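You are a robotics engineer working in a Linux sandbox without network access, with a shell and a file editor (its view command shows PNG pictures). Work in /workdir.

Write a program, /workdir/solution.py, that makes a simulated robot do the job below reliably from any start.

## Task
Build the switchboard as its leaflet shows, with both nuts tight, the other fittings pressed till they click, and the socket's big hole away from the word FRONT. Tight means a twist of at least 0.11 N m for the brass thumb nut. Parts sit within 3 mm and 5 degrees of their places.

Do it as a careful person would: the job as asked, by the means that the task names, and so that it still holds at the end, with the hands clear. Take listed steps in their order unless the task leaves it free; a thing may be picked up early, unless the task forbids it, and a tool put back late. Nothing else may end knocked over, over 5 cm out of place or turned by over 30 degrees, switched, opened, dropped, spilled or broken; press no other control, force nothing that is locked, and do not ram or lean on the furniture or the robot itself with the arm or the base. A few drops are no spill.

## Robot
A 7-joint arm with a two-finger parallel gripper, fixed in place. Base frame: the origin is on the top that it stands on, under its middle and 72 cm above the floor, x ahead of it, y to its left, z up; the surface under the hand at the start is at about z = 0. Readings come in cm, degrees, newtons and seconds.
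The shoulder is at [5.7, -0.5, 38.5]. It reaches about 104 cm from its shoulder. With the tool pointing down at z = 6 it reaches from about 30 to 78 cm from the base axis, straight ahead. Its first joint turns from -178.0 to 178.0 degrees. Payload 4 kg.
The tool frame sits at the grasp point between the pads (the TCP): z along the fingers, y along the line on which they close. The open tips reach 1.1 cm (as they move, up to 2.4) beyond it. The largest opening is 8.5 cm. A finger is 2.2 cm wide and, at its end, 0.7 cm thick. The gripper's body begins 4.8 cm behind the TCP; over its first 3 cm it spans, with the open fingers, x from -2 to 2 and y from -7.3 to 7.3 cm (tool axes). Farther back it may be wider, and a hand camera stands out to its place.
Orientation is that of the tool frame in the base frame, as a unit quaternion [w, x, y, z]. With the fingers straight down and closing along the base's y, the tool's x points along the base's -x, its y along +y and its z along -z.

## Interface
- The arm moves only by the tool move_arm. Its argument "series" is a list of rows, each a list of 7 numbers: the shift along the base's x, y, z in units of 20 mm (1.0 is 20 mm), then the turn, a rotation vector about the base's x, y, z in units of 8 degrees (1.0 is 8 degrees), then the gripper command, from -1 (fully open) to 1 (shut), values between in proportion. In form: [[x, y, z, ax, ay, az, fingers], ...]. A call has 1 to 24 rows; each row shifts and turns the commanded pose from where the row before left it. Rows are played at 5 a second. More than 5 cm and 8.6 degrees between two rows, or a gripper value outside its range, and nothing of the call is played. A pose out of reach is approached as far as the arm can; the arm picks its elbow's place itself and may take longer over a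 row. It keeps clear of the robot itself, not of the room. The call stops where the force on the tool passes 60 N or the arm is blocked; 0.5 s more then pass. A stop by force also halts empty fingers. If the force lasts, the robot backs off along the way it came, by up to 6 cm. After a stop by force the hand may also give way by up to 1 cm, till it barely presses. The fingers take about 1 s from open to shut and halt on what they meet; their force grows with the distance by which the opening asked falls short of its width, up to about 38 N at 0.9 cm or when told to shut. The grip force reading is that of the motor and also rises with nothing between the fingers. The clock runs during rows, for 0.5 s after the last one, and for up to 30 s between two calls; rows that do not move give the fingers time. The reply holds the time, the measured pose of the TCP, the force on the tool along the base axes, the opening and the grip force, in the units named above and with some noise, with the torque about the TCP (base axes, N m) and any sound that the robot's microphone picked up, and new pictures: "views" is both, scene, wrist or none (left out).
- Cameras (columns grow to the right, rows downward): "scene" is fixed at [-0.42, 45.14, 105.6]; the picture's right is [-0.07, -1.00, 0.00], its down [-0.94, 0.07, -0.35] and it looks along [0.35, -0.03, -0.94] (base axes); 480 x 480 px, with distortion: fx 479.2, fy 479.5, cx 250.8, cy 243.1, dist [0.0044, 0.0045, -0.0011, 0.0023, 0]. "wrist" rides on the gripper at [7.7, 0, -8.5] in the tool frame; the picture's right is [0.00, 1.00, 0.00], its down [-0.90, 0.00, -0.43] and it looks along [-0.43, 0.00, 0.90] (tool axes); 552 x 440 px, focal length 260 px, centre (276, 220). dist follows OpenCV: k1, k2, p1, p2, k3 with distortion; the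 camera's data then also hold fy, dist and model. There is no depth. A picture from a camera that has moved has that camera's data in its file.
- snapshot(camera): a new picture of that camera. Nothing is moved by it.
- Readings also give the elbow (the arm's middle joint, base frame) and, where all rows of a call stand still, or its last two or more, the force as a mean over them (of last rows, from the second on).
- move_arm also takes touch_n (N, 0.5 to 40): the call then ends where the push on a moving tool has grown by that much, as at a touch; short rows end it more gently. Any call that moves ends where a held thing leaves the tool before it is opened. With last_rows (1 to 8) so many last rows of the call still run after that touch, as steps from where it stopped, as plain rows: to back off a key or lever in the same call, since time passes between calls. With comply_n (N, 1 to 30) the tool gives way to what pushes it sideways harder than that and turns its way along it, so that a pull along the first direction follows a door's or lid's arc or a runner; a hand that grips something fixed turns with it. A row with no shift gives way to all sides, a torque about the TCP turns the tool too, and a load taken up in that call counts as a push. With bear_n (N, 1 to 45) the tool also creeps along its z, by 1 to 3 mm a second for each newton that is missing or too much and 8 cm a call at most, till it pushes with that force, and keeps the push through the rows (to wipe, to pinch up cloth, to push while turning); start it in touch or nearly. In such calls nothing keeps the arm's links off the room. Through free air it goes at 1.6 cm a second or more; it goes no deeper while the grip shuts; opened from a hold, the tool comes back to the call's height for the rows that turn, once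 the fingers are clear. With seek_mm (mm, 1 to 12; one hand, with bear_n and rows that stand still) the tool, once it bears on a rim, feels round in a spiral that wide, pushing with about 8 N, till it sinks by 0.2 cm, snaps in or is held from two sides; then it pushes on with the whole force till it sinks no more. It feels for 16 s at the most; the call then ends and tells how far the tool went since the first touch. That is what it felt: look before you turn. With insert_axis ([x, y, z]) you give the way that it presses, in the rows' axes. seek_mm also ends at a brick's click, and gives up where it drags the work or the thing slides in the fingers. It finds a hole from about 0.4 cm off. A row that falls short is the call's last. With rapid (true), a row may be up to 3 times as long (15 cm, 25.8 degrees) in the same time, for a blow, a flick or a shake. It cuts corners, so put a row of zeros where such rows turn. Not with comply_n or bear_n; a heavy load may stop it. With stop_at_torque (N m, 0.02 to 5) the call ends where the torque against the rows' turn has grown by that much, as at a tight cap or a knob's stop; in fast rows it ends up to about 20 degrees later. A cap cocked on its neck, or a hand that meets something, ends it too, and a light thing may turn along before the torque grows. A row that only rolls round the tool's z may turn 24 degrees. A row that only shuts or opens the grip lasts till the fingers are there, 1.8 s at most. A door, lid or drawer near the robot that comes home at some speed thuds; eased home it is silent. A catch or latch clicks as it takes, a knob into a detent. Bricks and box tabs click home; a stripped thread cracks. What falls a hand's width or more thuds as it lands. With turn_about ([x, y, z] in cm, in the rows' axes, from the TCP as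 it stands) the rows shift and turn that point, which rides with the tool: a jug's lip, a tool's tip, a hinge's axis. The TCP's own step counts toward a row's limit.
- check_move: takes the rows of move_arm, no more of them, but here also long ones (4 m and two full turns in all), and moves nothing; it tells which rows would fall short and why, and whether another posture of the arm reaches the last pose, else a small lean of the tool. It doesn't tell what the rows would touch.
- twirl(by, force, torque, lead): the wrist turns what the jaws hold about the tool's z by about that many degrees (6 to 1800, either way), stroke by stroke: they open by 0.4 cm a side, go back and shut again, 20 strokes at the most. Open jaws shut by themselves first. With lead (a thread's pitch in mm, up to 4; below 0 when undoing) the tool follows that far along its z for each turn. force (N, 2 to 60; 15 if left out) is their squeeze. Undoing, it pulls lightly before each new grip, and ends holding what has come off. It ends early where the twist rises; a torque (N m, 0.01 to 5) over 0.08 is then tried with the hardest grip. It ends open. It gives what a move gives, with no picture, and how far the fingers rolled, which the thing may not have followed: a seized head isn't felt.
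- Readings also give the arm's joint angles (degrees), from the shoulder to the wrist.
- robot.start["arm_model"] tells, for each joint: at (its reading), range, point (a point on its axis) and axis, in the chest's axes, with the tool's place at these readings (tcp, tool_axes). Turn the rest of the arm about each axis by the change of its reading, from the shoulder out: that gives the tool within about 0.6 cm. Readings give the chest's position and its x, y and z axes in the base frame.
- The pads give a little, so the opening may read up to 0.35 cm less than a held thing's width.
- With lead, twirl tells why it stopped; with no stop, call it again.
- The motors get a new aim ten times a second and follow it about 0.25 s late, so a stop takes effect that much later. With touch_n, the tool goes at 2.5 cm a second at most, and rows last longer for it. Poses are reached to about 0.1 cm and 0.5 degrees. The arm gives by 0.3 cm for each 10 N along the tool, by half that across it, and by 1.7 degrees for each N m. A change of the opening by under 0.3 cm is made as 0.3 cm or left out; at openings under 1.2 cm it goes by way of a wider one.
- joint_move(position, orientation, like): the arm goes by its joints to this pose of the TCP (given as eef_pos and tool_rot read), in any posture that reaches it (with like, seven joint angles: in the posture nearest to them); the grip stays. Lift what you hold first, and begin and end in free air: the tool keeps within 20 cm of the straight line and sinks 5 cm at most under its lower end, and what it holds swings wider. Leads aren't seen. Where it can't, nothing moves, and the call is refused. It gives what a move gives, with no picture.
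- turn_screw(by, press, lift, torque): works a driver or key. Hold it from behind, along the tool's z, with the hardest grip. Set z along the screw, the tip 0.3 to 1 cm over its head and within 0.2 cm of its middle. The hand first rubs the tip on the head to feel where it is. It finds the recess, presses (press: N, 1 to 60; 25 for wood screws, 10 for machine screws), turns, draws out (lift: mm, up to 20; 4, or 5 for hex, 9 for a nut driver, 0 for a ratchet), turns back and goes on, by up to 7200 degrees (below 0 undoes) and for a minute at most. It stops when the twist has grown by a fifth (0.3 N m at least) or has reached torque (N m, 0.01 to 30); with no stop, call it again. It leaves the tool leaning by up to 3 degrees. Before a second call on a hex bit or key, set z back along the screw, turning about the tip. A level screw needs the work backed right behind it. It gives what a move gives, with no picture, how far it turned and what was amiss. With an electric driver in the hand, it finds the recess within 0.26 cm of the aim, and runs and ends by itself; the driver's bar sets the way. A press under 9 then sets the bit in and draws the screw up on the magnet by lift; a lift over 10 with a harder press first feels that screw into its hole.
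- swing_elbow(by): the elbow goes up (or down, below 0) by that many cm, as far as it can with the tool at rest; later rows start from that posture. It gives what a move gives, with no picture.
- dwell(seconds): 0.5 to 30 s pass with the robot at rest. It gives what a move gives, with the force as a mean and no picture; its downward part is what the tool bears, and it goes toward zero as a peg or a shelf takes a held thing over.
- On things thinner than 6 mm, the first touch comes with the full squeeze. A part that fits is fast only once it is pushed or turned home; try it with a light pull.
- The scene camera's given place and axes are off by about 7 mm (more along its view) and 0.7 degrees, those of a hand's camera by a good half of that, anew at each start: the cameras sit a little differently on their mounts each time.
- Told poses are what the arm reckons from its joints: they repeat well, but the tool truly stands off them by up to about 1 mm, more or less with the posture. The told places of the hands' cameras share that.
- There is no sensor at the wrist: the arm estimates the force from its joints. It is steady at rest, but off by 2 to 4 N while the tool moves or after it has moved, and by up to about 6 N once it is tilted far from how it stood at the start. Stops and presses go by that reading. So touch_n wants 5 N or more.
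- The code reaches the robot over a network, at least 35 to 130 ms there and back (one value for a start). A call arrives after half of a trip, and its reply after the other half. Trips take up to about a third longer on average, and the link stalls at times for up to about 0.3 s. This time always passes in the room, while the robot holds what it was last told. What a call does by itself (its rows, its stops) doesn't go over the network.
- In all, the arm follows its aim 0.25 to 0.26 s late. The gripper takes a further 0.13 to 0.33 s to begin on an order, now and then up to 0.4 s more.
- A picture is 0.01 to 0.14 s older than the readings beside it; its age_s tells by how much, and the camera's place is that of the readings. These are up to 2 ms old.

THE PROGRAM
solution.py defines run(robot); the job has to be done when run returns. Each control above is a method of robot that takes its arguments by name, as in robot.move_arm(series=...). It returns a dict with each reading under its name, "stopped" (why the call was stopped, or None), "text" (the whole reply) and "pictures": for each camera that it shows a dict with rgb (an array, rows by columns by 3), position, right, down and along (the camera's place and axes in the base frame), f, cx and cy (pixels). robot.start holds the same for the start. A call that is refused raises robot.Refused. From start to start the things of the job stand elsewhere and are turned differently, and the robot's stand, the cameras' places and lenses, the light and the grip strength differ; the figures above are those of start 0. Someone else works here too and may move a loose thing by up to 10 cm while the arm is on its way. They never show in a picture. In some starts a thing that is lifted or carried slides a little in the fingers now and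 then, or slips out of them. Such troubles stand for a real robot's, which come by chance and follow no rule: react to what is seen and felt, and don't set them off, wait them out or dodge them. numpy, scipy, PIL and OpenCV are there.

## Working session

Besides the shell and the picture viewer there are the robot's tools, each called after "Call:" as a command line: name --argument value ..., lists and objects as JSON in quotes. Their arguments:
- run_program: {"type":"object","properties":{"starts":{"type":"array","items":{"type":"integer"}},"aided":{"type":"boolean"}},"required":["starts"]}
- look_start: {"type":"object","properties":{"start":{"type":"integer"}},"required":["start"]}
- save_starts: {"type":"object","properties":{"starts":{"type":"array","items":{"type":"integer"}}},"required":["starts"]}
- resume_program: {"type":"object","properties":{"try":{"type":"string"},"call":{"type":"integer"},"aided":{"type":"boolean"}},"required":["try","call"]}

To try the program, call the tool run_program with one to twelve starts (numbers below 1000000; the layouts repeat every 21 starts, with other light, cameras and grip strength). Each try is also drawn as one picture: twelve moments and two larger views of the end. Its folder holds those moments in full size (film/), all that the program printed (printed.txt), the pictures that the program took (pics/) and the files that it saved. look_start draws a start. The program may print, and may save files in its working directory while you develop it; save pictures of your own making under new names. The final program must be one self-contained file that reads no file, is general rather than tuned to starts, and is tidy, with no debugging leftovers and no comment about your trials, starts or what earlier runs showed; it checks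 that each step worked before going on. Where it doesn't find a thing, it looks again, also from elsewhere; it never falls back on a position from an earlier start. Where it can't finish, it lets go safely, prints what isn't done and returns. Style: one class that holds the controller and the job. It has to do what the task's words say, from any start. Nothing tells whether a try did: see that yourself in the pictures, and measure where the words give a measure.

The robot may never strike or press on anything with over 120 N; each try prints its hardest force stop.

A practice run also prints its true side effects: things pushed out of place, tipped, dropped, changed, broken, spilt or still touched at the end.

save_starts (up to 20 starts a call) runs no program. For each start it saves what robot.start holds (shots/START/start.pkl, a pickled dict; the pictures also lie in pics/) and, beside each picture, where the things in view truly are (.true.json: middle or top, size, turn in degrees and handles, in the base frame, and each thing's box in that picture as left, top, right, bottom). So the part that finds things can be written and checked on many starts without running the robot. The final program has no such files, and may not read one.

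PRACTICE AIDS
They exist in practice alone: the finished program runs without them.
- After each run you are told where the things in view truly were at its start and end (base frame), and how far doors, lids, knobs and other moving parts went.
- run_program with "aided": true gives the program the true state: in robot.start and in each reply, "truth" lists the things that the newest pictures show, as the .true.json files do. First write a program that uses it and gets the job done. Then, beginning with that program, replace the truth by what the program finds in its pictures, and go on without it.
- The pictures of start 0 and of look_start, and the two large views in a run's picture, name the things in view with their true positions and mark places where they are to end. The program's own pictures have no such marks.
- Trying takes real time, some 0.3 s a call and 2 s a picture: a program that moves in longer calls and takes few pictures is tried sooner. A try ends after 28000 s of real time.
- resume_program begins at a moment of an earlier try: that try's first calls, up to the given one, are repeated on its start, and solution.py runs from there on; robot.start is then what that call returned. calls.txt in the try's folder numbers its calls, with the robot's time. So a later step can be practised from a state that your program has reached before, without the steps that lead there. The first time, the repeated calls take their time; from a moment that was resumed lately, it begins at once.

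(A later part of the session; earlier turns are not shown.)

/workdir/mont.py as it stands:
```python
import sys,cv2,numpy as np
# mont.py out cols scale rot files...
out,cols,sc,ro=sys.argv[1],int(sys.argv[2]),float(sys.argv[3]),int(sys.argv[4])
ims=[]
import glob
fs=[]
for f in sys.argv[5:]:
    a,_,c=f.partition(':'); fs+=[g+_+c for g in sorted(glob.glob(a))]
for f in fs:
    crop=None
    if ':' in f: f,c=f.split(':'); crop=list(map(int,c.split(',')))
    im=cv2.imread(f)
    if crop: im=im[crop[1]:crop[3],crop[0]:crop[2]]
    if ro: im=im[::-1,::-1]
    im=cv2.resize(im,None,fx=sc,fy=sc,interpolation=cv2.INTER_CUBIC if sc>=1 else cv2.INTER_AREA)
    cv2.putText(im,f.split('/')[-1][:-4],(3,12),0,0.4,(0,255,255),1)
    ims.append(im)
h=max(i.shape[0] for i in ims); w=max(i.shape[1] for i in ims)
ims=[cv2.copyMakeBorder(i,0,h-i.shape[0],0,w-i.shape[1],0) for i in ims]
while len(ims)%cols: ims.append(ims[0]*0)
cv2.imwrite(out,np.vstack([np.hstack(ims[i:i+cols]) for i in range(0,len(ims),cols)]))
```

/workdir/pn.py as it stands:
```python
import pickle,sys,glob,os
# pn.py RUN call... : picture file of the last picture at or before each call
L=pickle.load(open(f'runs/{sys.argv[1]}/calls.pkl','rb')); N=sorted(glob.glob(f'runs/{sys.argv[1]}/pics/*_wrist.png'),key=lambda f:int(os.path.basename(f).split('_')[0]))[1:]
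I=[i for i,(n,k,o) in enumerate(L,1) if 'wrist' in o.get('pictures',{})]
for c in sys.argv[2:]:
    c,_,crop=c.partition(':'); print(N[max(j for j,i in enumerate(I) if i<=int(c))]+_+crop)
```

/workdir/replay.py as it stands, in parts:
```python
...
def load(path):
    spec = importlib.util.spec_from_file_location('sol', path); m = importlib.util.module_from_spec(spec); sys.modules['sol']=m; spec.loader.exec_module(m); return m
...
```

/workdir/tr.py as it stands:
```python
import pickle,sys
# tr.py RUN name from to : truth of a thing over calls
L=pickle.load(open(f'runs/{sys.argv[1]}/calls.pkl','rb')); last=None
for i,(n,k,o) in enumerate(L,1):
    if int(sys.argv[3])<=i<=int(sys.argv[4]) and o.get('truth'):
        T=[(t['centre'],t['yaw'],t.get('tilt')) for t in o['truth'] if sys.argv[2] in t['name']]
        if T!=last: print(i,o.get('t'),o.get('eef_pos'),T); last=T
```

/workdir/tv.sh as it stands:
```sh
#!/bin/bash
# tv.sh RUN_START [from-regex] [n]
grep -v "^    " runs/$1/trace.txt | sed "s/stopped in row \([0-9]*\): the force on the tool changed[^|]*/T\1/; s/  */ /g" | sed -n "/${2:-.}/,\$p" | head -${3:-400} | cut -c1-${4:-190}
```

Call:
run_program --starts '[63,64,65,66,67,69,75,82,83,8,10,15]' --aided true

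```text
start 63: the program ran to its end; ended at 1041 s after 340 calls; force stops 0; side effects: none; picture: runs/028_start63/film.png
truly, at the start (base frame, cm): switchboard base middle [29.6, 35.3, 3.7], turned -88.0 degrees; grid frame middle [20.1, 32.2, 0.4], turned -90.0 degrees; terminal block middle [27.1, 70.2, 0.8], turned -75.0 degrees; brass thumb nut middle [36.0, 64.8, 0.5], turned -4.0 degrees; brass thumb nut middle [21.4, 11.8, 0.5], turned -52.0 degrees; rocker module middle [21.6, 56.6, 1.1], turned -92.0 degrees; rocker module middle [52.7, 77.3, 1.1], turned -58.0 degrees; rocker module middle [38.2, 12.5, 1.1], turned -80.0 degrees; fan regulator module middle [12.4, 49.5, 2.3], turned 51.0 degrees; red indicator module middle [52.8, 8.8, 1.1], turned 133.0 degrees; socket module middle [23.9, 79.8, 1.8], turned 77.0 degrees; black charger module middle [39.7, 59.4, 1.1], turned 55.0 degrees; cover plate middle [40.1, 31.5, 0.7], turned -90.0 degrees; regulator knob middle [12.2, 35.5, 0.8], turned -139.0 degrees; ball top middle [38.8, -2.2, 1.6], turned -90.0 degrees; steel thumb nut middle [34.8, 3.5, 0.5], turned -90.0 degrees
truly, at the end (base frame, cm): switchboard base middle [29.6, 35.1, 3.7], turned -89.0 degrees; grid frame middle [29.6, 35.1, 6.0], turned -88.0 degrees; rocker module middle [29.4, 42.2, 6.2], turned -88.0 degrees; rocker module middle [29.4, 39.8, 6.2], turned 92.0 degrees; rocker module middle [29.3, 44.5, 6.2], turned -88.0 degrees; fan regulator module middle [29.6, 36.3, 6.5], turned 92.0 degrees; red indicator module middle [29.7, 32.8, 6.1], turned -88.0 degrees; socket module middle [29.8, 29.3, 6.0], turned -88.0 degrees; black charger module middle [29.9, 25.8, 6.0], turned -88.0 degrees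; cover plate middle [29.6, 35.1, 7.1], turned -88.0 degrees; regulator knob middle [29.6, 36.3, 8.6], turned -168.0 degrees; switchboard leaflet middle [57.0, 45.8, 13.3], turned -88.0 degrees; steel thumb nut middle [28.8, 3.5, 0.5], turned -90.0 degrees; steel thumb nut middle [34.8, 3.5, 0.5], turned -90.0 degrees
The switchboard is built.
t 1041.4 calls 340

start 64: the program ran to its end; ended at 1061 s after 393 calls; force stops 0; side effects: none; picture: runs/028_start64/film.png
truly, at the start (base frame, cm): switchboard base middle [31.2, 30.1, 3.7], turned -88.0 degrees; grid frame middle [18.8, 30.1, 0.4], turned -99.0 degrees; terminal block middle [35.2, 50.9, 0.8], turned -46.0 degrees; brass thumb nut middle [19.1, 47.8, 0.5], turned 103.0 degrees; brass thumb nut middle [13.4, 12.1, 0.5], turned -64.0 degrees; rocker module middle [14.1, 62.2, 1.1], turned 131.0 degrees; rocker module middle [26.2, 50.7, 1.1], turned -45.0 degrees; rocker module middle [23.5, 6.4, 1.1], turned 26.0 degrees; fan regulator module middle [44.6, 68.6, 2.3], turned 3.0 degrees; red indicator module middle [44.3, 10.2, 1.1], turned 114.0 degrees; socket module middle [28.2, 60.4, 1.8], turned -177.0 degrees; black charger module middle [17.1, 71.0, 1.1], turned -7.0 degrees; cover plate middle [40.8, 30.0, 0.7], turned -90.0 degrees; regulator knob middle [31.4, 77.4, 0.8], turned -52.0 degrees; switchboard leaflet middle [56.0, 37.2, 13.3], turned -91.0 degrees; steel thumb nut middle [34.8, -1.5, 0.5], turned -90.0 degrees
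truly, at the end (base frame, cm): switchboard base middle [31.2, 30.1, 3.7], turned -88.0 degrees; grid frame middle [31.3, 30.1, 6.0], turned -88.0 degrees; rocker module middle [31.1, 34.8, 6.2], turned 92.0 degrees; rocker module middle [31.0, 37.1, 6.2], turned -88.0 degrees; rocker module middle [30.9, 39.5, 6.2], turned 93.0 degrees; fan regulator module middle [31.2, 31.3, 6.5], turned 92.0 degrees; red indicator module middle [31.4, 27.7, 6.1], turned -88.0 degrees; socket module middle [31.5, 24.2, 6.0], turned -88.0 degrees; black charger module middle [31.7, 20.7, 6.0], turned -88.0 degrees; cover plate middle [31.3, 30.1, 7.1], turned -88.0 degrees; regulator knob middle [31.2, 31.3, 8.6], turned -80.0 degrees; switchboard leaflet middle [56.0, 37.2, 13.3], turned -91.0 degrees; steel thumb nut middle [34.8, -1.5, 0.5], turned -90.0 degrees; steel thumb nut middle [28.8, -1.5, 0.5], turned -90.0 degrees
The switchboard is built.
t 1061.3 calls 393

start 65: the program ran to its end; ended at 1058 s after 379 calls; force stops 0; side effects: none; picture: runs/028_start65/film.png
truly, at the start (base frame, cm): switchboard base middle [29.7, 32.5, 3.7], turned -89.0 degrees; grid frame middle [15.8, 30.6, 0.4], turned -102.0 degrees; terminal block middle [33.5, 60.7, 0.8], turned 175.0 degrees; brass thumb nut middle [24.6, 59.5, 0.5], turned -93.0 degrees; brass thumb nut middle [33.6, 2.7, 0.5], turned 40.0 degrees; rocker module middle [15.1, 62.0, 1.1], turned -56.0 degrees; rocker module middle [33.0, 75.2, 1.1], turned 49.0 degrees; rocker module middle [51.0, 7.3, 1.1], turned 25.0 degrees; fan regulator module middle [11.9, 73.1, 2.3], turned 11.0 degrees; red indicator module middle [40.1, 9.7, 1.1], turned 39.0 degrees; socket module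 middle [17.9, 50.9, 1.8], turned 142.0 degrees; black charger module middle [25.1, 65.3, 1.1], turned -90.0 degrees; cover plate middle [41.6, 28.8, 0.7], turned -90.0 degrees; regulator knob middle [42.7, 74.6, 0.8], turned -69.0 degrees
truly, at the end (base frame, cm): switchboard base middle [29.8, 32.5, 3.7], turned -89.0 degrees; grid frame middle [29.8, 32.5, 6.0], turned -89.0 degrees; rocker module middle [29.6, 39.6, 6.2], turned -89.0 degrees; rocker module middle [29.7, 37.2, 6.2], turned 91.0 degrees; rocker module middle [29.6, 41.9, 6.2], turned -89.0 degrees; fan regulator module middle [29.8, 33.7, 6.5], turned -88.0 degrees; red indicator module middle [29.9, 30.2, 6.1], turned -88.0 degrees; socket module middle [29.9, 26.7, 6.0], turned -88.0 degrees; black charger module middle [30.0, 23.1, 6.0], turned -89.0 degrees; cover plate middle [29.8, 32.5, 7.1], turned -89.0 degrees; regulator knob middle [29.8, 33.7, 8.6], turned -67.0 degrees; switchboard leaflet middle [56.7, 40.4, 13.3], turned -88.0 degrees
The switchboard is built.
t 1057.8 calls 379

start 66: the program ran to its end; ended at 996 s after 347 calls; force stops 0; side effects: none; picture: runs/028_start66/film.png
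truly, at the start (base frame, cm): switchboard base middle [30.2, 28.1, 3.7], turned -90.0 degrees; grid frame middle [18.2, 28.4, 0.4], turned -85.0 degrees; terminal block middle [28.8, 75.6, 0.8], turned -150.0 degrees; brass thumb nut middle [32.0, 47.3, 0.5], turned 43.0 degrees; brass thumb nut middle [18.0, 9.3, 0.5], turned -58.0 degrees; rocker module middle [13.4, 69.2, 1.1], turned 38.0 degrees; rocker module middle [15.4, 48.8, 1.1], turned 73.0 degrees; rocker module middle [30.3, 5.5, 1.1], turned -99.0 degrees; fan regulator module middle [22.1, 60.5, 2.3], turned -80.0 degrees; red indicator module middle [37.0, 8.0, 1.1], turned -84.0 degrees; socket module middle [36.5, 60.2, 1.8], turned -97.0 degrees; black charger module middle [31.6, 52.9, 1.1], turned 81.0 degrees; cover plate middle [40.5, 32.4, 0.7], turned -90.0 degrees; regulator knob middle [29.7, 66.1, 0.8], turned -108.0 degrees; switchboard leaflet middle [55.6, 38.7, 13.3], turned -92.0 degrees; steel thumb nut middle [34.8, -1.5, 0.5], turned -90.0 degrees
truly, at the end (base frame, cm): switchboard base middle [30.1, 28.1, 3.7], turned -90.0 degrees; grid frame middle [30.2, 28.1, 6.0], turned -90.0 degrees; rocker module middle [30.1, 32.8, 6.2], turned -90.0 degrees; rocker module middle [30.1, 35.2, 6.2], turned -90.0 degrees; rocker module middle [30.1, 37.5, 6.2], turned -90.0 degrees; fan regulator module middle [30.1, 29.3, 6.5], turned -90.0 degrees; red indicator module middle [30.2, 25.8, 6.1], turned -90.0 degrees; socket module middle [30.2, 22.2, 6.0], turned -89.0 degrees; black charger module middle [30.2, 18.7, 6.0], turned -90.0 degrees; cover plate middle [30.2, 28.1, 7.1], turned -90.0 degrees; regulator knob middle [30.1, 29.3, 8.6], turned -136.0 degrees; switchboard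 leaflet middle [55.6, 38.7, 13.3], turned -92.0 degrees; steel thumb nut middle [34.8, -1.5, 0.5], turned -90.0 degrees; steel thumb nut middle [28.8, -1.5, 0.5], turned -90.0 degrees
Setback: the rocker slipped out of the fingers.
The switchboard is built.
t 995.8 calls 347

start 67: the program ran to its end; ended at 989 s after 335 calls; force stops 0; side effects: none; picture: runs/028_start67/film.png
truly, at the start (base frame, cm): switchboard base middle [30.3, 25.0, 3.7], turned -90.0 degrees; grid frame middle [20.1, 25.2, 0.4], turned -87.0 degrees; terminal block middle [38.3, 55.9, 0.8], turned -68.0 degrees; brass thumb nut middle [26.8, 46.4, 0.5], turned -20.0 degrees; brass thumb nut middle [30.2, 4.9, 0.5], turned 171.0 degrees; rocker module middle [21.0, 47.8, 1.1], turned 34.0 degrees; rocker module middle [23.7, 72.2, 1.1], turned -38.0 degrees; rocker module middle [52.4, 5.2, 1.1], turned -97.0 degrees; fan regulator module middle [47.4, 59.4, 2.3], turned 67.0 degrees; red indicator module middle [41.5, 10.8, 1.1], turned 74.0 degrees; socket module middle [19.1, 57.6, 1.8], turned 124.0 degrees; black charger module middle [14.9, 67.7, 1.1], turned 29.0 degrees; cover plate middle [39.8, 32.0, 0.7], turned -87.0 degrees; regulator knob middle [10.7, 32.4, 0.8], turned -99.0 degrees; switchboard leaflet middle [58.2, 32.1, 13.3], turned -90.0 degrees; steel thumb nut middle [34.8, -6.5, 0.5], turned -90.0 degrees
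truly, at the end (base frame, cm): switchboard base middle [30.1, 25.1, 3.7], turned -90.0 degrees; grid frame middle [30.1, 25.0, 6.0], turned -90.0 degrees; rocker module middle [30.2, 32.1, 6.2], turned -90.0 degrees; rocker module middle [30.1, 29.7, 6.2], turned -91.0 degrees; rocker module middle [30.2, 34.4, 6.2], turned -91.0 degrees; fan regulator module middle [30.1, 26.2, 6.5], turned 90.0 degrees; red indicator module middle [30.1, 22.7, 6.1], turned -90.0 degrees; socket module middle [30.1, 19.1, 6.0], turned -91.0 degrees; black charger module middle [30.1, 15.6, 6.0], turned -90.0 degrees; cover plate middle [30.1, 25.0, 7.1], turned -91.0 degrees; regulator knob middle [30.1, 26.2, 8.6], turned -159.0 degrees; switchboard leaflet middle [58.2, 32.1, 13.3], turned -90.0 degrees
The switchboard is built.
t 988.9 calls 335

start 69: the program ran to its end; ended at 1020 s after 335 calls; force stops 0; side effects: none; picture: runs/028_start69/film.png
truly, at the start (base frame, cm): switchboard base middle [26.0, 28.6, 3.7], turned -93.0 degrees; grid frame middle [14.0, 26.7, 0.4], turned -90.0 degrees; terminal block middle [3.1, 56.3, 0.8], turned 2.0 degrees; brass thumb nut middle [10.0, 45.2, 0.5], turned -76.0 degrees; brass thumb nut middle [19.9, 4.2, 0.5], turned -17.0 degrees; rocker module middle [23.4, 62.1, 1.1], turned -165.0 degrees; rocker module middle [31.6, 72.9, 1.1], turned 179.0 degrees; rocker module middle [51.9, 13.9, 1.1], turned -18.0 degrees; fan regulator module middle [25.8, 54.2, 2.3], turned 160.0 degrees; red indicator module middle [31.9, 8.6, 1.1], turned -84.0 degrees; socket module middle [33.0, 56.7, 1.8], turned -96.0 degrees; black charger module middle [5.1, 37.6, 1.1], turned -134.0 degrees; cover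 plate middle [35.8, 30.0, 0.7], turned -90.0 degrees; regulator knob middle [25.2, 68.9, 0.8], turned -60.0 degrees; switchboard leaflet middle [51.8, 47.2, 13.3], turned -86.0 degrees
truly, at the end (base frame, cm): switchboard base middle [26.2, 28.4, 3.7], turned -93.0 degrees; grid frame middle [26.1, 28.5, 6.0], turned -93.0 degrees; rocker module middle [26.5, 35.5, 6.2], turned -93.0 degrees; rocker module middle [26.3, 33.1, 6.2], turned 87.0 degrees; rocker module middle [26.6, 37.8, 6.2], turned -92.0 degrees; fan regulator module middle [26.2, 29.6, 6.5], turned 87.0 degrees; red indicator module middle [26.0, 26.1, 6.1], turned 87.0 degrees; socket module middle [25.8, 22.6, 6.0], turned -93.0 degrees; black charger module middle [25.7, 19.1, 6.0], turned -93.0 degrees; cover plate middle [26.1, 28.5, 7.1], turned -93.0 degrees; regulator knob middle [26.2, 29.6, 8.6], turned -93.0 degrees; switchboard leaflet middle [51.8, 47.2, 13.3], turned -86.0 degrees
The switchboard is built.
t 1020.0 calls 335

start 75: the program ran to its end; ended at 1025 s after 351 calls; force stops 0; side effects: none; picture: runs/028_start75/film.png
truly, at the start (base frame, cm): switchboard base middle [30.5, 3.7, 3.7], turned -88.0 degrees; grid frame middle [20.5, 6.1, 0.4], turned -94.0 degrees; terminal block middle [17.5, 28.2, 0.8], turned 5.0 degrees; brass thumb nut middle [30.5, 24.4, 0.5], turned -90.0 degrees; brass thumb nut middle [16.8, -15.3, 0.5], turned -99.0 degrees; rocker module middle [19.9, 35.5, 1.1], turned -63.0 degrees; rocker module middle [35.4, 47.7, 1.1], turned 108.0 degrees; rocker module middle [39.6, -17.6, 1.1], turned -158.0 degrees; fan regulator module middle [8.3, 34.9, 2.3], turned -111.0 degrees; red indicator module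 middle [20.5, -22.1, 1.1], turned 83.0 degrees; socket module middle [51.0, 39.3, 1.8], turned 127.0 degrees; black charger module middle [45.7, 50.3, 1.1], turned 111.0 degrees; cover plate middle [40.2, 6.9, 0.7], turned -89.0 degrees; regulator knob middle [25.2, 23.9, 0.8], turned -62.0 degrees; switchboard leaflet middle [56.3, 5.9, 13.3], turned -92.0 degrees
truly, at the end (base frame, cm): switchboard base middle [30.5, 3.7, 3.7], turned -88.0 degrees; grid frame middle [30.5, 3.6, 6.0], turned -88.0 degrees; rocker module middle [30.3, 10.7, 6.2], turned -88.0 degrees; rocker module middle [30.4, 8.3, 6.2], turned 92.0 degrees; rocker module middle [30.2, 13.0, 6.2], turned 92.0 degrees; fan regulator module middle [30.5, 4.8, 6.5], turned -89.0 degrees; red indicator module middle [30.6, 1.3, 6.1], turned -88.0 degrees; socket module middle [30.7, -2.2, 6.0], turned -88.0 degrees; black charger module middle [30.8, -5.8, 6.0], turned 92.0 degrees; cover plate middle [30.5, 3.6, 7.2], turned 91.0 degrees; regulator knob middle [30.5, 4.8, 8.6], turned -119.0 degrees; switchboard leaflet middle [56.3, 5.9, 13.3], turned -92.0 degrees
Setback: the grid slipped out of the fingers.
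All is in place, but no click was heard from: cover.
t 1025.1 calls 351

start 82: the program ran to its end; ended at 1067 s after 384 calls; force stops 0; side effects: none; picture: runs/028_start82/film.png
truly, at the start (base frame, cm): switchboard base middle [30.3, 35.0, 3.7], turned -90.0 degrees; grid frame middle [8.6, 40.4, 0.4], turned 94.0 degrees; terminal block middle [42.3, 76.3, 0.8], turned -31.0 degrees; brass thumb nut middle [20.3, 42.5, 0.5], turned 108.0 degrees; brass thumb nut middle [19.4, 20.9, 0.5], turned 139.0 degrees; rocker module middle [7.0, 60.0, 1.1], turned 30.0 degrees; rocker module middle [18.0, 51.1, 1.1], turned -23.0 degrees; rocker module middle [28.5, 9.6, 1.1], turned 54.0 degrees; fan regulator module middle [51.0, 72.9, 2.3], turned -165.0 degrees; red indicator module middle [35.8, 12.0, 1.1], turned 11.0 degrees; socket module middle [39.4, 53.6, 1.8], turned 128.0 degrees; black charger module middle [23.7, 60.9, 1.1], turned -25.0 degrees; cover plate middle [39.3, 32.6, 0.7], turned 91.0 degrees; regulator knob middle [19.6, 36.4, 0.8], turned 95.0 degrees
truly, at the end (base frame, cm): switchboard base middle [30.2, 35.1, 3.7], turned -90.0 degrees; grid frame middle [30.2, 35.1, 6.0], turned -90.0 degrees; rocker module middle [30.2, 39.8, 6.2], turned -90.0 degrees; rocker module middle [30.2, 42.2, 6.2], turned -90.0 degrees; rocker module middle [30.2, 44.5, 6.2], turned -90.0 degrees; fan regulator module middle [30.2, 36.3, 6.5], turned -90.0 degrees; red indicator module middle [30.2, 32.8, 6.1], turned -90.0 degrees; socket module middle [30.3, 29.2, 6.0], turned -90.0 degrees; black charger module middle [30.3, 25.7, 6.0], turned -90.0 degrees; cover plate middle [30.2, 35.1, 7.1], turned 90.0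 degrees; regulator knob middle [30.2, 36.3, 8.6], turned 90.0 degrees; switchboard leaflet middle [57.4, 46.1, 13.3], turned -89.0 degrees; steel thumb nut middle [28.8, 3.5, 0.5], turned -90.0 degrees; steel thumb nut middle [34.8, 3.5, 0.5], turned -90.0 degrees
Setback: the fingers met something on the way to the cover.
Setback: the fingers met something on the way to the cover.
Setback: the fingers met something on the way to the cover.
The switchboard is built.
t 1066.5 calls 384

start 83: the program ran to its end; ended at 942 s after 323 calls; force stops 0; side effects: none; picture: runs/028_start83/film.png
truly, at the start (base frame, cm): switchboard base middle [28.8, 27.5, 3.7], turned -90.0 degrees; grid frame middle [20.3, 25.0, 0.4], turned -90.0 degrees; terminal block middle [24.5, 51.8, 0.8], turned -86.0 degrees; brass thumb nut middle [31.4, 47.7, 0.5], turned 57.0 degrees; brass thumb nut middle [32.8, 2.4, 0.5], turned -102.0 degrees; rocker module middle [42.3, 63.0, 1.1], turned 87.0 degrees; rocker module middle [31.5, 54.7, 1.1], turned 59.0 degrees; rocker module middle [13.6, 31.5, 1.1], turned 167.0 degrees; red indicator module middle [53.1, 0.6, 1.1], turned -1.0 degrees; socket module middle [51.7, 61.6, 1.8], turned 122.0 degrees; black charger module middle [26.5, 69.5, 1.1], turned 81.0 degrees; cover plate middle [40.3, 24.6, 0.7], turned -89.0 degrees; regulator knob middle [41.1, 53.1, 0.8], turned -53.0 degrees; switchboard leaflet middle [56.5, 31.7, 13.3], turned -86.0 degrees
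truly, at the end (base frame, cm): switchboard base middle [28.7, 27.5, 3.7], turned -90.0 degrees; grid frame middle [28.8, 27.5, 6.0], turned -90.0 degrees; rocker module middle [28.8, 32.2, 6.2], turned 90.0 degrees; rocker module middle [28.8, 34.6, 6.2], turned -90.0 degrees; rocker module middle [28.8, 36.9, 6.2], turned -90.0 degrees; fan regulator module middle [28.8, 28.7, 6.5], turned 90.0 degrees; red indicator module middle [28.8, 25.2, 6.1], turned -90.0 degrees; socket module middle [28.7, 21.7, 6.0], turned -90.0 degrees; black charger module middle [28.7, 18.1, 6.0], turned 90.0 degrees; cover plate middle [28.8, 27.5, 7.1], turned -90.0 degrees; regulator knob middle [28.8, 28.7, 8.6], turned -82.0 degrees; switchboard leaflet middle [56.5, 31.7, 13.3], turned -86.0 degrees
The switchboard is built.
t 942.0 calls 323

start 8: the program ran to its end; ended at 998 s after 343 calls; force stops 0; side effects: none; picture: runs/028_start8/film.png
truly, at the start (base frame, cm): switchboard base middle [30.5, 37.5, 3.7], turned -93.0 degrees; grid frame middle [16.6, 35.4, 0.4], turned -85.0 degrees; terminal block middle [20.6, 64.3, 0.8], turned -62.0 degrees; brass thumb nut middle [23.3, 57.0, 0.5], turned 17.0 degrees; brass thumb nut middle [24.0, 13.8, 0.5], turned -105.0 degrees; rocker module middle [22.2, 76.0, 1.1], turned 110.0 degrees; rocker module middle [30.7, 68.3, 1.1], turned -75.0 degrees; rocker module middle [37.1, 9.3, 1.1], turned -30.0 degrees; fan regulator module middle [40.0, 56.4, 2.3], turned -109.0 degrees; red indicator module middle [51.5, 12.6, 1.1], turned -63.0 degrees; socket module middle [39.0, 65.1, 1.8], turned -72.0 degrees; black charger module middle [16.9, 54.0, 1.1], turned -14.0 degrees; cover plate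 middle [41.5, 36.3, 0.7], turned -89.0 degrees; regulator knob middle [52.4, 70.2, 0.8], turned -18.0 degrees; switchboard leaflet middle [57.1, 40.2, 13.3], turned -88.0 degrees; steel thumb nut middle [28.8, 3.5, 0.5], turned -90.0 degrees
truly, at the end (base frame, cm): switchboard base middle [30.5, 37.6, 3.7], turned -93.0 degrees; grid frame middle [30.5, 37.7, 6.0], turned -93.0 degrees; rocker module middle [30.8, 42.4, 6.2], turned 87.0 degrees; rocker module middle [30.9, 44.7, 6.2], turned -93.0 degrees; rocker module middle [31.0, 47.1, 6.2], turned 87.0 degrees; fan regulator module middle [30.6, 38.9, 6.5], turned -93.0 degrees; red indicator module middle [30.4, 35.3, 6.1], turned -93.0 degrees; socket module middle [30.2, 31.8, 6.0], turned -93.0 degrees; black charger module middle [30.0, 28.3, 6.0], turned -93.0 degrees; cover plate middle [30.5, 37.7, 7.1], turned -93.0 degrees; regulator knob middle [30.6, 38.9, 8.6], turned -30.0 degrees; switchboard leaflet middle [57.9, 39.4, 13.3], turned -89.0 degrees; steel thumb nut middle [28.8, 3.5, 0.5], turned -90.0 degrees; steel thumb nut middle [34.8, 3.5, 0.5], turned -90.0 degrees
The switchboard is built.
t 997.6 calls 343

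start 10: the program ran to its end; ended at 1049 s after 357 calls; force stops 0; side effects: none; picture: runs/028_start10/film.png
truly, at the start (base frame, cm): switchboard base middle [31.6, 25.3, 3.7], turned -88.0 degrees; grid frame middle [20.2, 28.2, 0.4], turned -90.0 degrees; terminal block middle [32.1, 68.7, 0.8], turned -77.0 degrees; brass thumb nut middle [23.1, 45.6, 0.5], turned -73.0 degrees; brass thumb nut middle [27.7, 4.2, 0.5], turned -75.0 degrees; rocker module middle [27.0, 65.2, 1.1], turned -84.0 degrees; rocker module middle [39.2, 56.4, 1.1], turned -50.0 degrees; rocker module middle [16.9, 8.9, 1.1], turned -43.0 degrees; fan regulator module middle [17.2, 46.3, 2.3], turned -90.0 degrees; red indicator module middle [43.8, 1.5, 1.1], turned -17.0 degrees; socket module middle [47.6, 59.6, 1.8], turned 141.0 degrees; black charger module middle [26.8, 52.5, 1.1], turned 75.0 degrees; cover plate middle [42.1, 28.2, 0.7], turned -88.0 degrees; regulator knob middle [42.1, 71.0, 0.8], turned -179.0 degrees; switchboard leaflet middle [56.9, 32.0, 13.3], turned -90.0 degrees; steel thumb nut middle [34.8, -6.5, 0.5], turned -90.0 degrees
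truly, at the end (base frame, cm): switchboard base middle [31.7, 25.4, 3.7], turned -88.0 degrees; grid frame middle [31.7, 25.5, 6.0], turned -88.0 degrees; rocker module middle [31.6, 30.2, 6.2], turned -88.0 degrees; rocker module middle [31.5, 32.5, 6.2], turned -88.0 degrees; rocker module middle [31.4, 34.9, 6.2], turned -88.0 degrees; fan regulator module middle [31.7, 26.6, 6.5], turned -88.0 degrees; red indicator module middle [31.8, 23.1, 6.1], turned -88.0 degrees; socket module middle [32.0, 19.6, 6.0], turned -88.0 degrees; black charger module middle [32.1, 16.1, 6.0], turned -88.0 degrees; cover plate middle [31.7, 25.5, 7.1], turned -88.0 degrees; regulator knob middle [31.7, 26.6, 8.6], turned 125.0 degrees; switchboard leaflet middle [56.9, 32.0, 13.3], turned -90.0 degrees
Setback: the rocker slipped out of the fingers.
Setback: the rocker slipped out of the fingers.
The switchboard is built.
t 1048.9 calls 357

start 15: the program ran to its end; ended at 1044 s after 356 calls; force stops 0; side effects: none; picture: runs/028_start15/film.png
truly, at the start (base frame, cm): switchboard base middle [31.1, 37.4, 3.7], turned -89.0 degrees; grid frame middle [17.5, 41.7, 0.4], turned -96.0 degrees; terminal block middle [38.1, 68.0, 0.8], turned -56.0 degrees; brass thumb nut middle [17.6, 61.8, 0.5], turned -116.0 degrees; brass thumb nut middle [20.0, 23.5, 0.5], turned 90.0 degrees; rocker module middle [40.5, 59.1, 1.1], turned 160.0 degrees; rocker module middle [24.1, 67.1, 1.1], turned 143.0 degrees; rocker module middle [44.9, 11.0, 1.1], turned 177.0 degrees; fan regulator module middle [35.4, 77.1, 2.3], turned -24.0 degrees; red indicator module middle [35.3, 14.0, 1.1], turned 16.0 degrees; socket module middle [18.2, 75.2, 1.8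], turned 83.0 degrees; black charger module middle [43.5, 81.7, 1.1], turned 127.0 degrees; cover plate middle [40.8, 40.0, 0.7], turned -90.0 degrees; regulator knob middle [34.2, 57.8, 0.8], turned 11.0 degrees
truly, at the end (base frame, cm): switchboard base middle [31.1, 37.3, 3.7], turned -89.0 degrees; grid frame middle [31.1, 37.3, 6.0], turned -89.0 degrees; rocker module middle [31.0, 44.4, 6.2], turned -89.0 degrees; rocker module middle [31.0, 42.0, 6.2], turned 91.0 degrees; rocker module middle [31.0, 46.7, 6.2], turned -89.0 degrees; fan regulator module middle [31.1, 38.5, 6.5], turned -89.0 degrees; red indicator module middle [31.1, 35.0, 6.1], turned -89.0 degrees; socket module middle [31.2, 31.4, 6.0], turned -89.0 degrees; black charger module middle [31.2, 27.9, 6.0], turned 91.0 degrees; cover plate middle [31.1, 37.3, 7.1], turned -89.0 degrees; regulator knob middle [31.1, 38.5, 8.6], turned -19.0 degrees; switchboard leaflet middle [57.0, 46.3, 13.3], turned -92.0 degrees; steel thumb nut middle [28.8, 8.5, 0.5], turned -90.0 degrees; steel thumb nut middle [34.8, 8.5, 0.5], turned -90.0 degrees; shaft sleeve middle [30.8, 2.5, 1.7], turned -90.0 degrees; dust washer middle [22.3, 3.5, 0.6], turned -90.0 degrees
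The switchboard is built.
t 1043.5 calls 356
```

```bash
cd /workdir; ./tv.sh 028_start75 "=== ('cover" 36 230; echo; ./tv.sh 028_start82 "=== ('cover" 45 200; python3 tr.py 028_start8 "switchboard leaf" 0 400 | uniq -f1 | head
```

```text
===== ('cover', 0) t=947.4
#309 t947 plan_grasp() -> grasp[ 4. 34. 2. 8. -0. -92.] fin1 p-8 sk0 w5.8 c14 
#311 t952 travel() -> True P[40.14 5.55 9.23][ 8. -0. -91.] q[ -1 40 -4 127 -22 13 -70] 
#311 t952 recognise() -> cover[40.12 6.7 0.65] y91.3 up1.00 ag0.73 tr1.14 
#311 t952 plan_grasp() -> grasp[ 4. 34. 2. 8. -0. -93.] fin1 p-8 sk0 w5.8 c13 
 #314 move_ {'touch_n': 10} z2.3 F[0.1, -1.6, 0.2] w6.59 
#316 t958 take() -> True w5.81 [0.04 0. 2.37] rot[-7.97 -0. -0. ]
#319 t968 travel() -> True P[30.39 3.79 12.15][-8. 2. 73.] q[ 6 34 -16 142 63 18 10] 
#319 t968 measure_hold(pic) -> True [ 0.21 -0.1 2.34] rot[-7.43 0.06 -0. ] cover[30.25 3.63 10.4 ] y-88.3 up1.00 ag0.83 tr1.14
#319 t968 follow_assembly([1]) -> True base[30.51 3.5 3.7 ] y-88.1 up1.00 ag0.76 tr1.10 grid[30.45 3.5 6. ] y-88.3 up1.00 ag0.80 tr1.33
#321 t971 settle(P[30.54 3.59 10.49][-7. 2. 74.]) -> None err[ 0.02 -0.07 0.06][ 0.15 0.15 -0.17]
 #322 move_ {'touch_n': 7} z9.07 F[0.2, 0.6, 1.1] w5.81 T8
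#322 t974 insert() -> True left[-0.04 -0.02 0.33]
 #323 move_ {'touch_n': 20} z9.07 F[-0.7, 0.2, 0.4] w5.81 T4
 #324 move_ {'touch_n': 28} z9.04 F[-1.4, 1.2, -0.5] w5.81 T6
 #328 move_ {'touch_n': 6} z10.38 F[-0.4, 0.4, 2.5] w4.72 T9
 #329 move_ {'touch_n': 30} z10.3 F[-2.8, 0.3, 11.2] w4.48 T7
#330 t988 press(cover[30.45 3.5 7.05] y-88.3 up1.00 ag0.83 tr1.14, 30) -> True 
 #332 move_ {'touch_n': 6} z10.23 F[-0.1, -0.7, 1.3] w4.75 T9
 #333 move_ {'touch_n': 40} z10.19 F[0.9, 0.0, 0.0] w4.48 T7
#334 t996 press(cover[30.45 3.5 7.05] y-88.3 up1.00 ag0.83 tr1.14, 40) -> True 
#334 t996 press_home() -> True 
#334 t996 complete(cover, 0) -> None 
===== ('knob', -1.175) t=995.8
#334 t996 plan_grasp() -> grasp[ 65. 35. 3. -13. 9. 55.] fin1 p-16 sk0 w2.8 c3 
#336 t1001 travel() -> True P[23.92 25.84 9.73][-13. 10. 53.] q[ 47 47 -28 122 55 41 0] 
#336 t1001 recognise() -> knob[25.21 23.75 0.75] y-1.7 up1.00 ag0.94 tr1.50 
#336 t1001 plan_grasp() -> grasp[ 65. 35. 3. -13. 10. 53.] fin1 p-16 sk0 w2.8 c2 
 #339 move_ {'touch_n': 10} z2.82 F[1.0, -0.7, 0.2] w4.35 
#341 t1008 take() -> True w2.81 [0.33 0. 2.86] rot[-15.79 -0. -0. ]
#343 t1013 travel() -> True P[30.64 5.09 12.84][-10. 13. 38.] q[ 10 37 -18 131 37 34 1] 
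#343 t1013 measure_hold(pic) -> True [ 0.32 -0.04 2.86] rot[-16.48 -0.02 -0. ] knob[30.44 4.7 10.65] y-118.1 up1.00 ag0.81 tr1.50
#343 t1013 follow_assembly([1]) -> True base[30.45 3.52 3.7 ] y-88.0 up1.00 ag0.78 tr1.10 grid[30.43 3.49 6. ] y-88.3 up1.00 ag0.77 tr1.33
#345 t1016 settle(P[30.67 5.1 12.08][-10. 13. 38.]) -> None err[ 0.02 0.01 -0. ][-0.08 -0.04 -0.15]
 #346 move_ {'touch_n': 7} z10.79 F[-0.8, -0.6, 1.5] w2.81 T7
#346 t1018 insert() -> True left[0.02 0.05 0.16]

===== ('cover', 0) t=972.5
#329 t972 plan_grasp() -> grasp[40. 44. 2. 6. -5. 51.] fin1 p8 sk0 w5.8 c69 
 #330 swing q[ 64 34 24 124 -26 28 69]
#332 t977 travel() -> True P[39.2 31.6 9.21][ 6. -5. 52.] q[ 46 45 10 110 -36 24 84] 
#332 t977 recognise() -> cover[39.15 32.81 0.63] y91.2 up1.00 ag0.74 tr1.28 
#332 t977 plan_grasp() -> grasp[40. 44. 2. 6. -5. 51.] fin1 p8 sk0 w5.8 c71 
 #335 move_ {'touch_n': 10} z3.62 F[0.8, 0.7, 1.9] w6.59 T10
!! #335 t981 take: the fingers met something on the way to the cover
 #336 move_ {'touch_n': 25} z9.54 F[0.0, 0.1, -1.5] w6.59 
#336 t984 plan_grasp() -> grasp[ 40. 44. 2. 6. -5. -129.] fin1 p-8 sk0 w5.8 c84 
#339 t991 travel() -> True P[39.17 31.66 9.2 ][ 6. -5. -128.] q[ 70 54 48 112 -71 47 -67] 
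#339 t991 recognise() -> cover[39.22 32.71 0.64] y91.0 up1.00 ag0.72 tr1.23 
#339 t991 plan_grasp() -> grasp[ 40. 44. 2. 6. -5. -129.] fin1 p-8 sk0 w5.8 c74 
 #342 move_ {'touch_n': 10} z3.66 F[1.5, -1.1, 0.2] w6.59 T9
!! #342 t994 take: the fingers met something on the way to the cover
 #343 move_ {'touch_n': 25} z9.69 F[0.6, 0.1, -0.6] w6.59 
#343 t997 plan_grasp() -> grasp[ 48. 50. 2. -5. 6. -137.] fin1 p8 sk0 w5.8 c121 
 #344 swing q[ 54 46 21 110 -48 30 -86]
#346 t1002 travel() -> True P[39.19 33.85 9.22][ -5. 6. -138.] q[ 71 55 37 95 -33 48 -110] 
#346 t1002 recognise() -> cover[39.21 32.68 0.65] y91.0 up1.00 ag0.65 tr1.18 
#346 t1002 plan_grasp() -> grasp[ 48. 50. 2. -5. 6. -137.] fin1 p8 sk0 w5.8 c122 
 #349 move_ {'touch_n': 10} z3.21 F[0.7, -0.2, -1.4] w6.59 T10
!! #349 t1006 take: the fingers met something on the way to the cover
 #350 move_ {'touch_n': 25} z9.28 F[1.5, -1.0, -0.1] w6.59 
#350 t1009 plan_grasp() -> grasp[ 40. 44. 2. 6. -5. -129.] fin1 p-8 sk0 w5.8 c70 
 #351 swing q[ 58 51 15 95 -10 42 -129]
#353 t1013 travel() -> True P[39.22 31.5 9.22][ 6. -5. -128.] q[ 39 45 0 110 -18 21 -112] 
#353 t1013 recognise() -> cover[39.24 32.63 0.66] y91.0 up1.00 ag0.71 tr1.23 
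#353 t1013 plan_grasp() -> grasp[ 40. 44. 2. 6. -5. -129.] fin1 p-8 sk0 w5.8 c68 
 #356 move_ {'touch_n': 10} z2.49 F[4.6, 0.0, 3.1] w6.55 
#358 t1020 take() -> True w5.8 [0.19 0. 2.35] rot[-7.97 0. -0. ]
#360 t1024 travel() -> True P[30.15 35.09 12.15][ 5. -6. -142.] q[ 53 38 2 118 -19 18 -124] 
#360 t1024 measure_hold(pic) -> True [0.23 0.08 2.38] rot[-8.49 -0.12 -0. ] cover[30.08 35.26 10.43] y-89.8 up1.00 ag0.82 tr1.23
#360 t1024 follow_assembly([1]) -> True base[30.26 35.05 3.7 ] y-90.1 up1.00 ag0.61 tr1.21 grid[30.23 35.12 6. ] y-90.0 up1.00 ag0.77 tr1.49
#362 t1027 settle(P[30.3 35. 10.53][ 5. -7. -141.]) -> None err[-0.03 -0.01 0.02][-0.25 -0.05 0.17]
 #363 move_ {'touch_n': 7} z8.93 F[1.5, -0.4, 0.0] w5.8 T8
#363 t1030 insert() -> True left[-0. 0.02 0.15]
 #364 move_ {'touch_n': 20} z8.93 F[0.8, -0.5, 0.4] w5.8 T8
 #365 move_ {'touch_n': 28} z8.75 F[0.8, -1.8, 0.4] w5.8 heard: snap | T11
#367 t1037 press_home() -> True 
#367 t1037 complete(cover, 0) -> None 
===== ('knob', -1.175) t=1037.2
#367 t1037 plan_grasp() -> grasp[ 70. 39. 3. 0. 0. -100.] fin1 p0 sk0 w2.8 c3 
#369 t1042 travel() -> True P[19.49 36.53 9.79][ 0. 0. -100.] q[ 68 41 -2 118 4 21 -103] 
#369 t1042 recognise() -> knob[19.62 36.49 0.75] y1.7 up1.00 ag0.84 tr1.39 
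1 1.1 [22.02, 36.25, 33.02] [([57.1, 40.2, 13.3], -88.0, 0)]
2 4.9 [4.45, 45.22, 32.64] []
3 7.8 [30.91, 37.69, 32.67] [([57.1, 40.2, 13.3], -88.0, 0)]
5 13.7 [49.82, -11.25, 32.66] []
11 33.0 [38.07, 34.39, 14.45] [([57.1, 40.2, 13.3], -88.0, 0)]
34 85.6 [18.29, 33.27, 9.55] []
41 96.2 [30.97, 35.21, 11.23] [([57.1, 40.2, 13.3], -88.0, 0)]
48 108.3 [26.77, 13.85, 9.54] []
55 121.7 [31.74, 50.4, 11.27] [([57.1, 40.2, 13.3], -88.0, 0)]
75 324.1 [29.9, 25.32, 11.06] []
```

```bash
cd /workdir && cat tr.py; python3 tr.py 028_start8 "switchboard leaf" 0 400 | grep -v '\[\]$' | awk '{k=$6 $7 $9; if (k!=p) print; p=k}'; python3 tr.py 028_start75 "cover" 315 351;  python3 pn.py 028_start75 319 343; python3 pn.py 028_start82 332; ls runs/028_start75/film
```

```text
import pickle,sys
# tr.py RUN name from to : truth of a thing over calls
L=pickle.load(open(f'runs/{sys.argv[1]}/calls.pkl','rb')); last=None
for i,(n,k,o) in enumerate(L,1):
    if int(sys.argv[3])<=i<=int(sys.argv[4]) and o.get('truth'):
        T=[(t['centre'],t['yaw'],t.get('tilt')) for t in o['truth'] if sys.argv[2] in t['name']]
        if T!=last: print(i,o.get('t'),o.get('eef_pos'),T); last=T
1 1.1 [22.02, 36.25, 33.02] [([57.1, 40.2, 13.3], -88.0, 0)]
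316 950.2 [54.7, 67.9, 8.57] [([57.6, 39.8, 13.3], -89.0, 0)]
318 952.5 [54.96, 68.46, 6.45] [([57.8, 39.5, 13.3], -89.0, 0)]
319 955.3 [57.88, 69.93, 2.65] [([57.9, 39.4, 13.3], -89.0, 0)]
315 957.3 [40.15, 6.42, 2.35] [([40.2, 6.9, 0.7], -89.0, 0)]
316 958.5 [40.12, 6.08, 5.58] [([40.2, 6.6, 3.9], -89.0, 0)]
318 965.2 [30.03, 4.2, 15.16] [([29.8, 4.0, 13.5], 37.0, 6)]
319 968.1 [30.35, 3.73, 12.09] [([30.4, 3.4, 10.4], 92.0, 0)]
320 970.0 [30.56, 3.51, 10.45] [([30.5, 3.2, 8.8], 92.0, 1)]
321 971.2 [30.56, 3.52, 10.55] [([30.5, 3.2, 8.9], 92.0, 1)]
322 973.5 [30.5, 3.57, 9.07] [([30.5, 3.2, 7.4], 92.0, 2)]
323 974.9 [30.52, 3.59, 9.07] [([30.5, 3.3, 7.4], 92.0, 2)]
329 986.6 [30.22, 2.92, 10.3] [([30.6, 3.3, 7.4], 92.0, 2)]
330 988.3 [30.73, 2.95, 13.29] [([30.5, 3.4, 7.3], 91.0, 1)]
332 992.6 [30.69, 2.98, 10.23] [([30.5, 3.4, 7.3], 92.0, 1)]
334 995.8 [30.55, 2.97, 13.3] [([30.5, 3.6, 7.2], 91.0, 0)]
runs/028_start75/pics/359_wrist.png
runs/028_start75/pics/384_wrist.png
runs/028_start82/pics/372_wrist.png
00_0s.png
01_27s.png
02_61s.png
03_87s.png
04_115s.png
05_144s.png
06_171s.png
07_363s.png
08_569s.png
09_706s.png
10_871s.png
11_1025s.png
```

```bash
cd /workdir && python3 mont.py v/a.png 2 1.4 0 runs/028_start75/pics/359_wrist.png runs/028_start75/pics/384_wrist.png runs/028_start82/pics/372_wrist.png runs/028_start75/pics/351_wrist.png; ./tv.sh 028_start8 "=== ('knob" 14 230; python3 - <<'E'
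import pickle
L=pickle.load(open('/workdir/runs/028_start8/calls.pkl','rb'))
for i in range(308, 325): o=L[i][2]; print(i+1, L[i][0], o.get('eef_pos'), o.get('elbow'), o.get('joint angles'), o.get('ft_force'))
E
```

```text
===== ('knob', -1.175) t=928.3
#303 t928 plan_grasp() -> grasp[ 63. 69. 3. -18. -28. -33.] fin0 p33 sk0 w2.8 c119 
#305 t933 travel() -> True P[48.62 67.94 8.59][-19. -27. -35.] q[ 82 77 48 55 -42 34 -17] 
#305 t933 recognise() -> knob[52.61 70.24 0.75] y-3.5 up1.00 ag0.87 tr1.34 
#305 t933 plan_grasp() -> grasp[ 64. 70. 3. -20. -26. -37.] fin0 p33 sk0 w2.8 c117 
 #308 move_ {'touch_n': 10} z2.73 F[1.9, -0.5, 0.7] w4.39 
#311 t943 take() -> False w4.37 
#311 t943 plan_grasp() -> grasp[ 64. 70. 3. -20. -26. -37.] fin0 p33 sk0 w2.8 c117 
 #312 swing q[ 70 75 16 46 11 34 -50]
#314 t948 travel() -> True P[48.45 68.16 8.59][-21. -26. -39.] q[ 72 72 17 51 11 32 -52] 
#314 t948 take_stock([1], [52.61 70.24 0.75], 14) -> None 
#314 t948 recognise() -> None 
#314 t948 plan_grasp() -> grasp[ 59. 72. 3. -16. -29. -29.] fin0 p33 sk0 w2.8 c397 
#316 t950 travel() -> True P[54.65 67.99 8.59][-17. -29. -30.] q[ 64 75 12 43 11 34 -41] 
309 move_arm [51.88, 69.85, 2.76] [16.52, 40.71, 39.81] [76.6, 87.5, 52.1, 37.5, -40.9, 39.3, -28.6] [1.9, -0.6, 0.8]
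310 move_arm [51.89, 69.85, 2.76] [16.52, 40.71, 39.81] [76.6, 87.5, 52.1, 37.5, -40.9, 39.3, -28.6] [1.9, -0.5, 0.8]
311 move_arm [49.97, 68.9, 7.6] [13.5, 40.99, 44.7] [80.7, 80.9, 52.0, 47.5, -42.3, 38.4, -23.9] [0.8, 0.5, 1.0]
312 swing_elbow [50.01, 68.92, 7.67] [20.38, 38.02, 49.2] [70.0, 74.9, 16.1, 46.5, 11.0, 34.0, -50.2] [0.7, 1.3, 0.8]
313 check_move None None None None
314 move_arm [48.48, 68.11, 8.54] [19.11, 37.91, 51.12] [71.7, 72.3, 16.8, 51.4, 11.1, 32.5, -51.5] [0.1, -0.3, 1.0]
315 check_move None None None None
316 move_arm [54.7, 67.9, 8.57] [24.51, 36.31, 49.0] [63.8, 75.3, 11.8, 42.9, 11.1, 34.4, -41.2] [0.5, 0.5, 1.1]
317 check_move None None None None
318 move_arm [54.96, 68.46, 6.45] [19.89, 38.79, 46.92] [71.2, 78.2, 24.3, 49.6, 12.9, 22.3, -56.2] [1.1, -0.2, 0.1]
319 move_arm [57.88, 69.93, 2.65] [23.08, 38.38, 40.78] [66.8, 86.5, 22.6, 34.8, 12.1, 27.7, -54.0] [0.3, -0.2, 0.0]
320 move_arm [57.9, 70.03, 2.69] [23.08, 38.38, 40.78] [66.7, 86.5, 22.5, 34.6, 12.1, 27.7, -53.9] [1.6, -0.8, 2.3]
321 move_arm [55.85, 68.93, 5.87] [20.8, 38.68, 45.7] [69.8, 79.8, 23.6, 45.9, 12.6, 23.9, -55.2] [1.6, 0.0, 0.4]
322 check_move None None None None
323 move_arm [22.12, 62.17, 5.18] [-9.69, 36.51, 52.3] [114.3, 70.3, 40.4, 97.0, 5.2, -2.6, -70.5] [1.8, 0.2, 1.2]
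324 move_arm [22.16, 62.32, 2.7] [-9.98, 37.21, 49.91] [114.2, 73.7, 40.2, 95.5, 3.7, -3.9, -71.1] [2.0, 1.3, 3.5]
325 move_arm [22.1, 62.23, 2.51] [-10.11, 37.22, 49.7] [114.3, 74.0, 40.3, 95.6, 3.5, -4.0, -71.3] [1.4, 1.5, 1.1]
```

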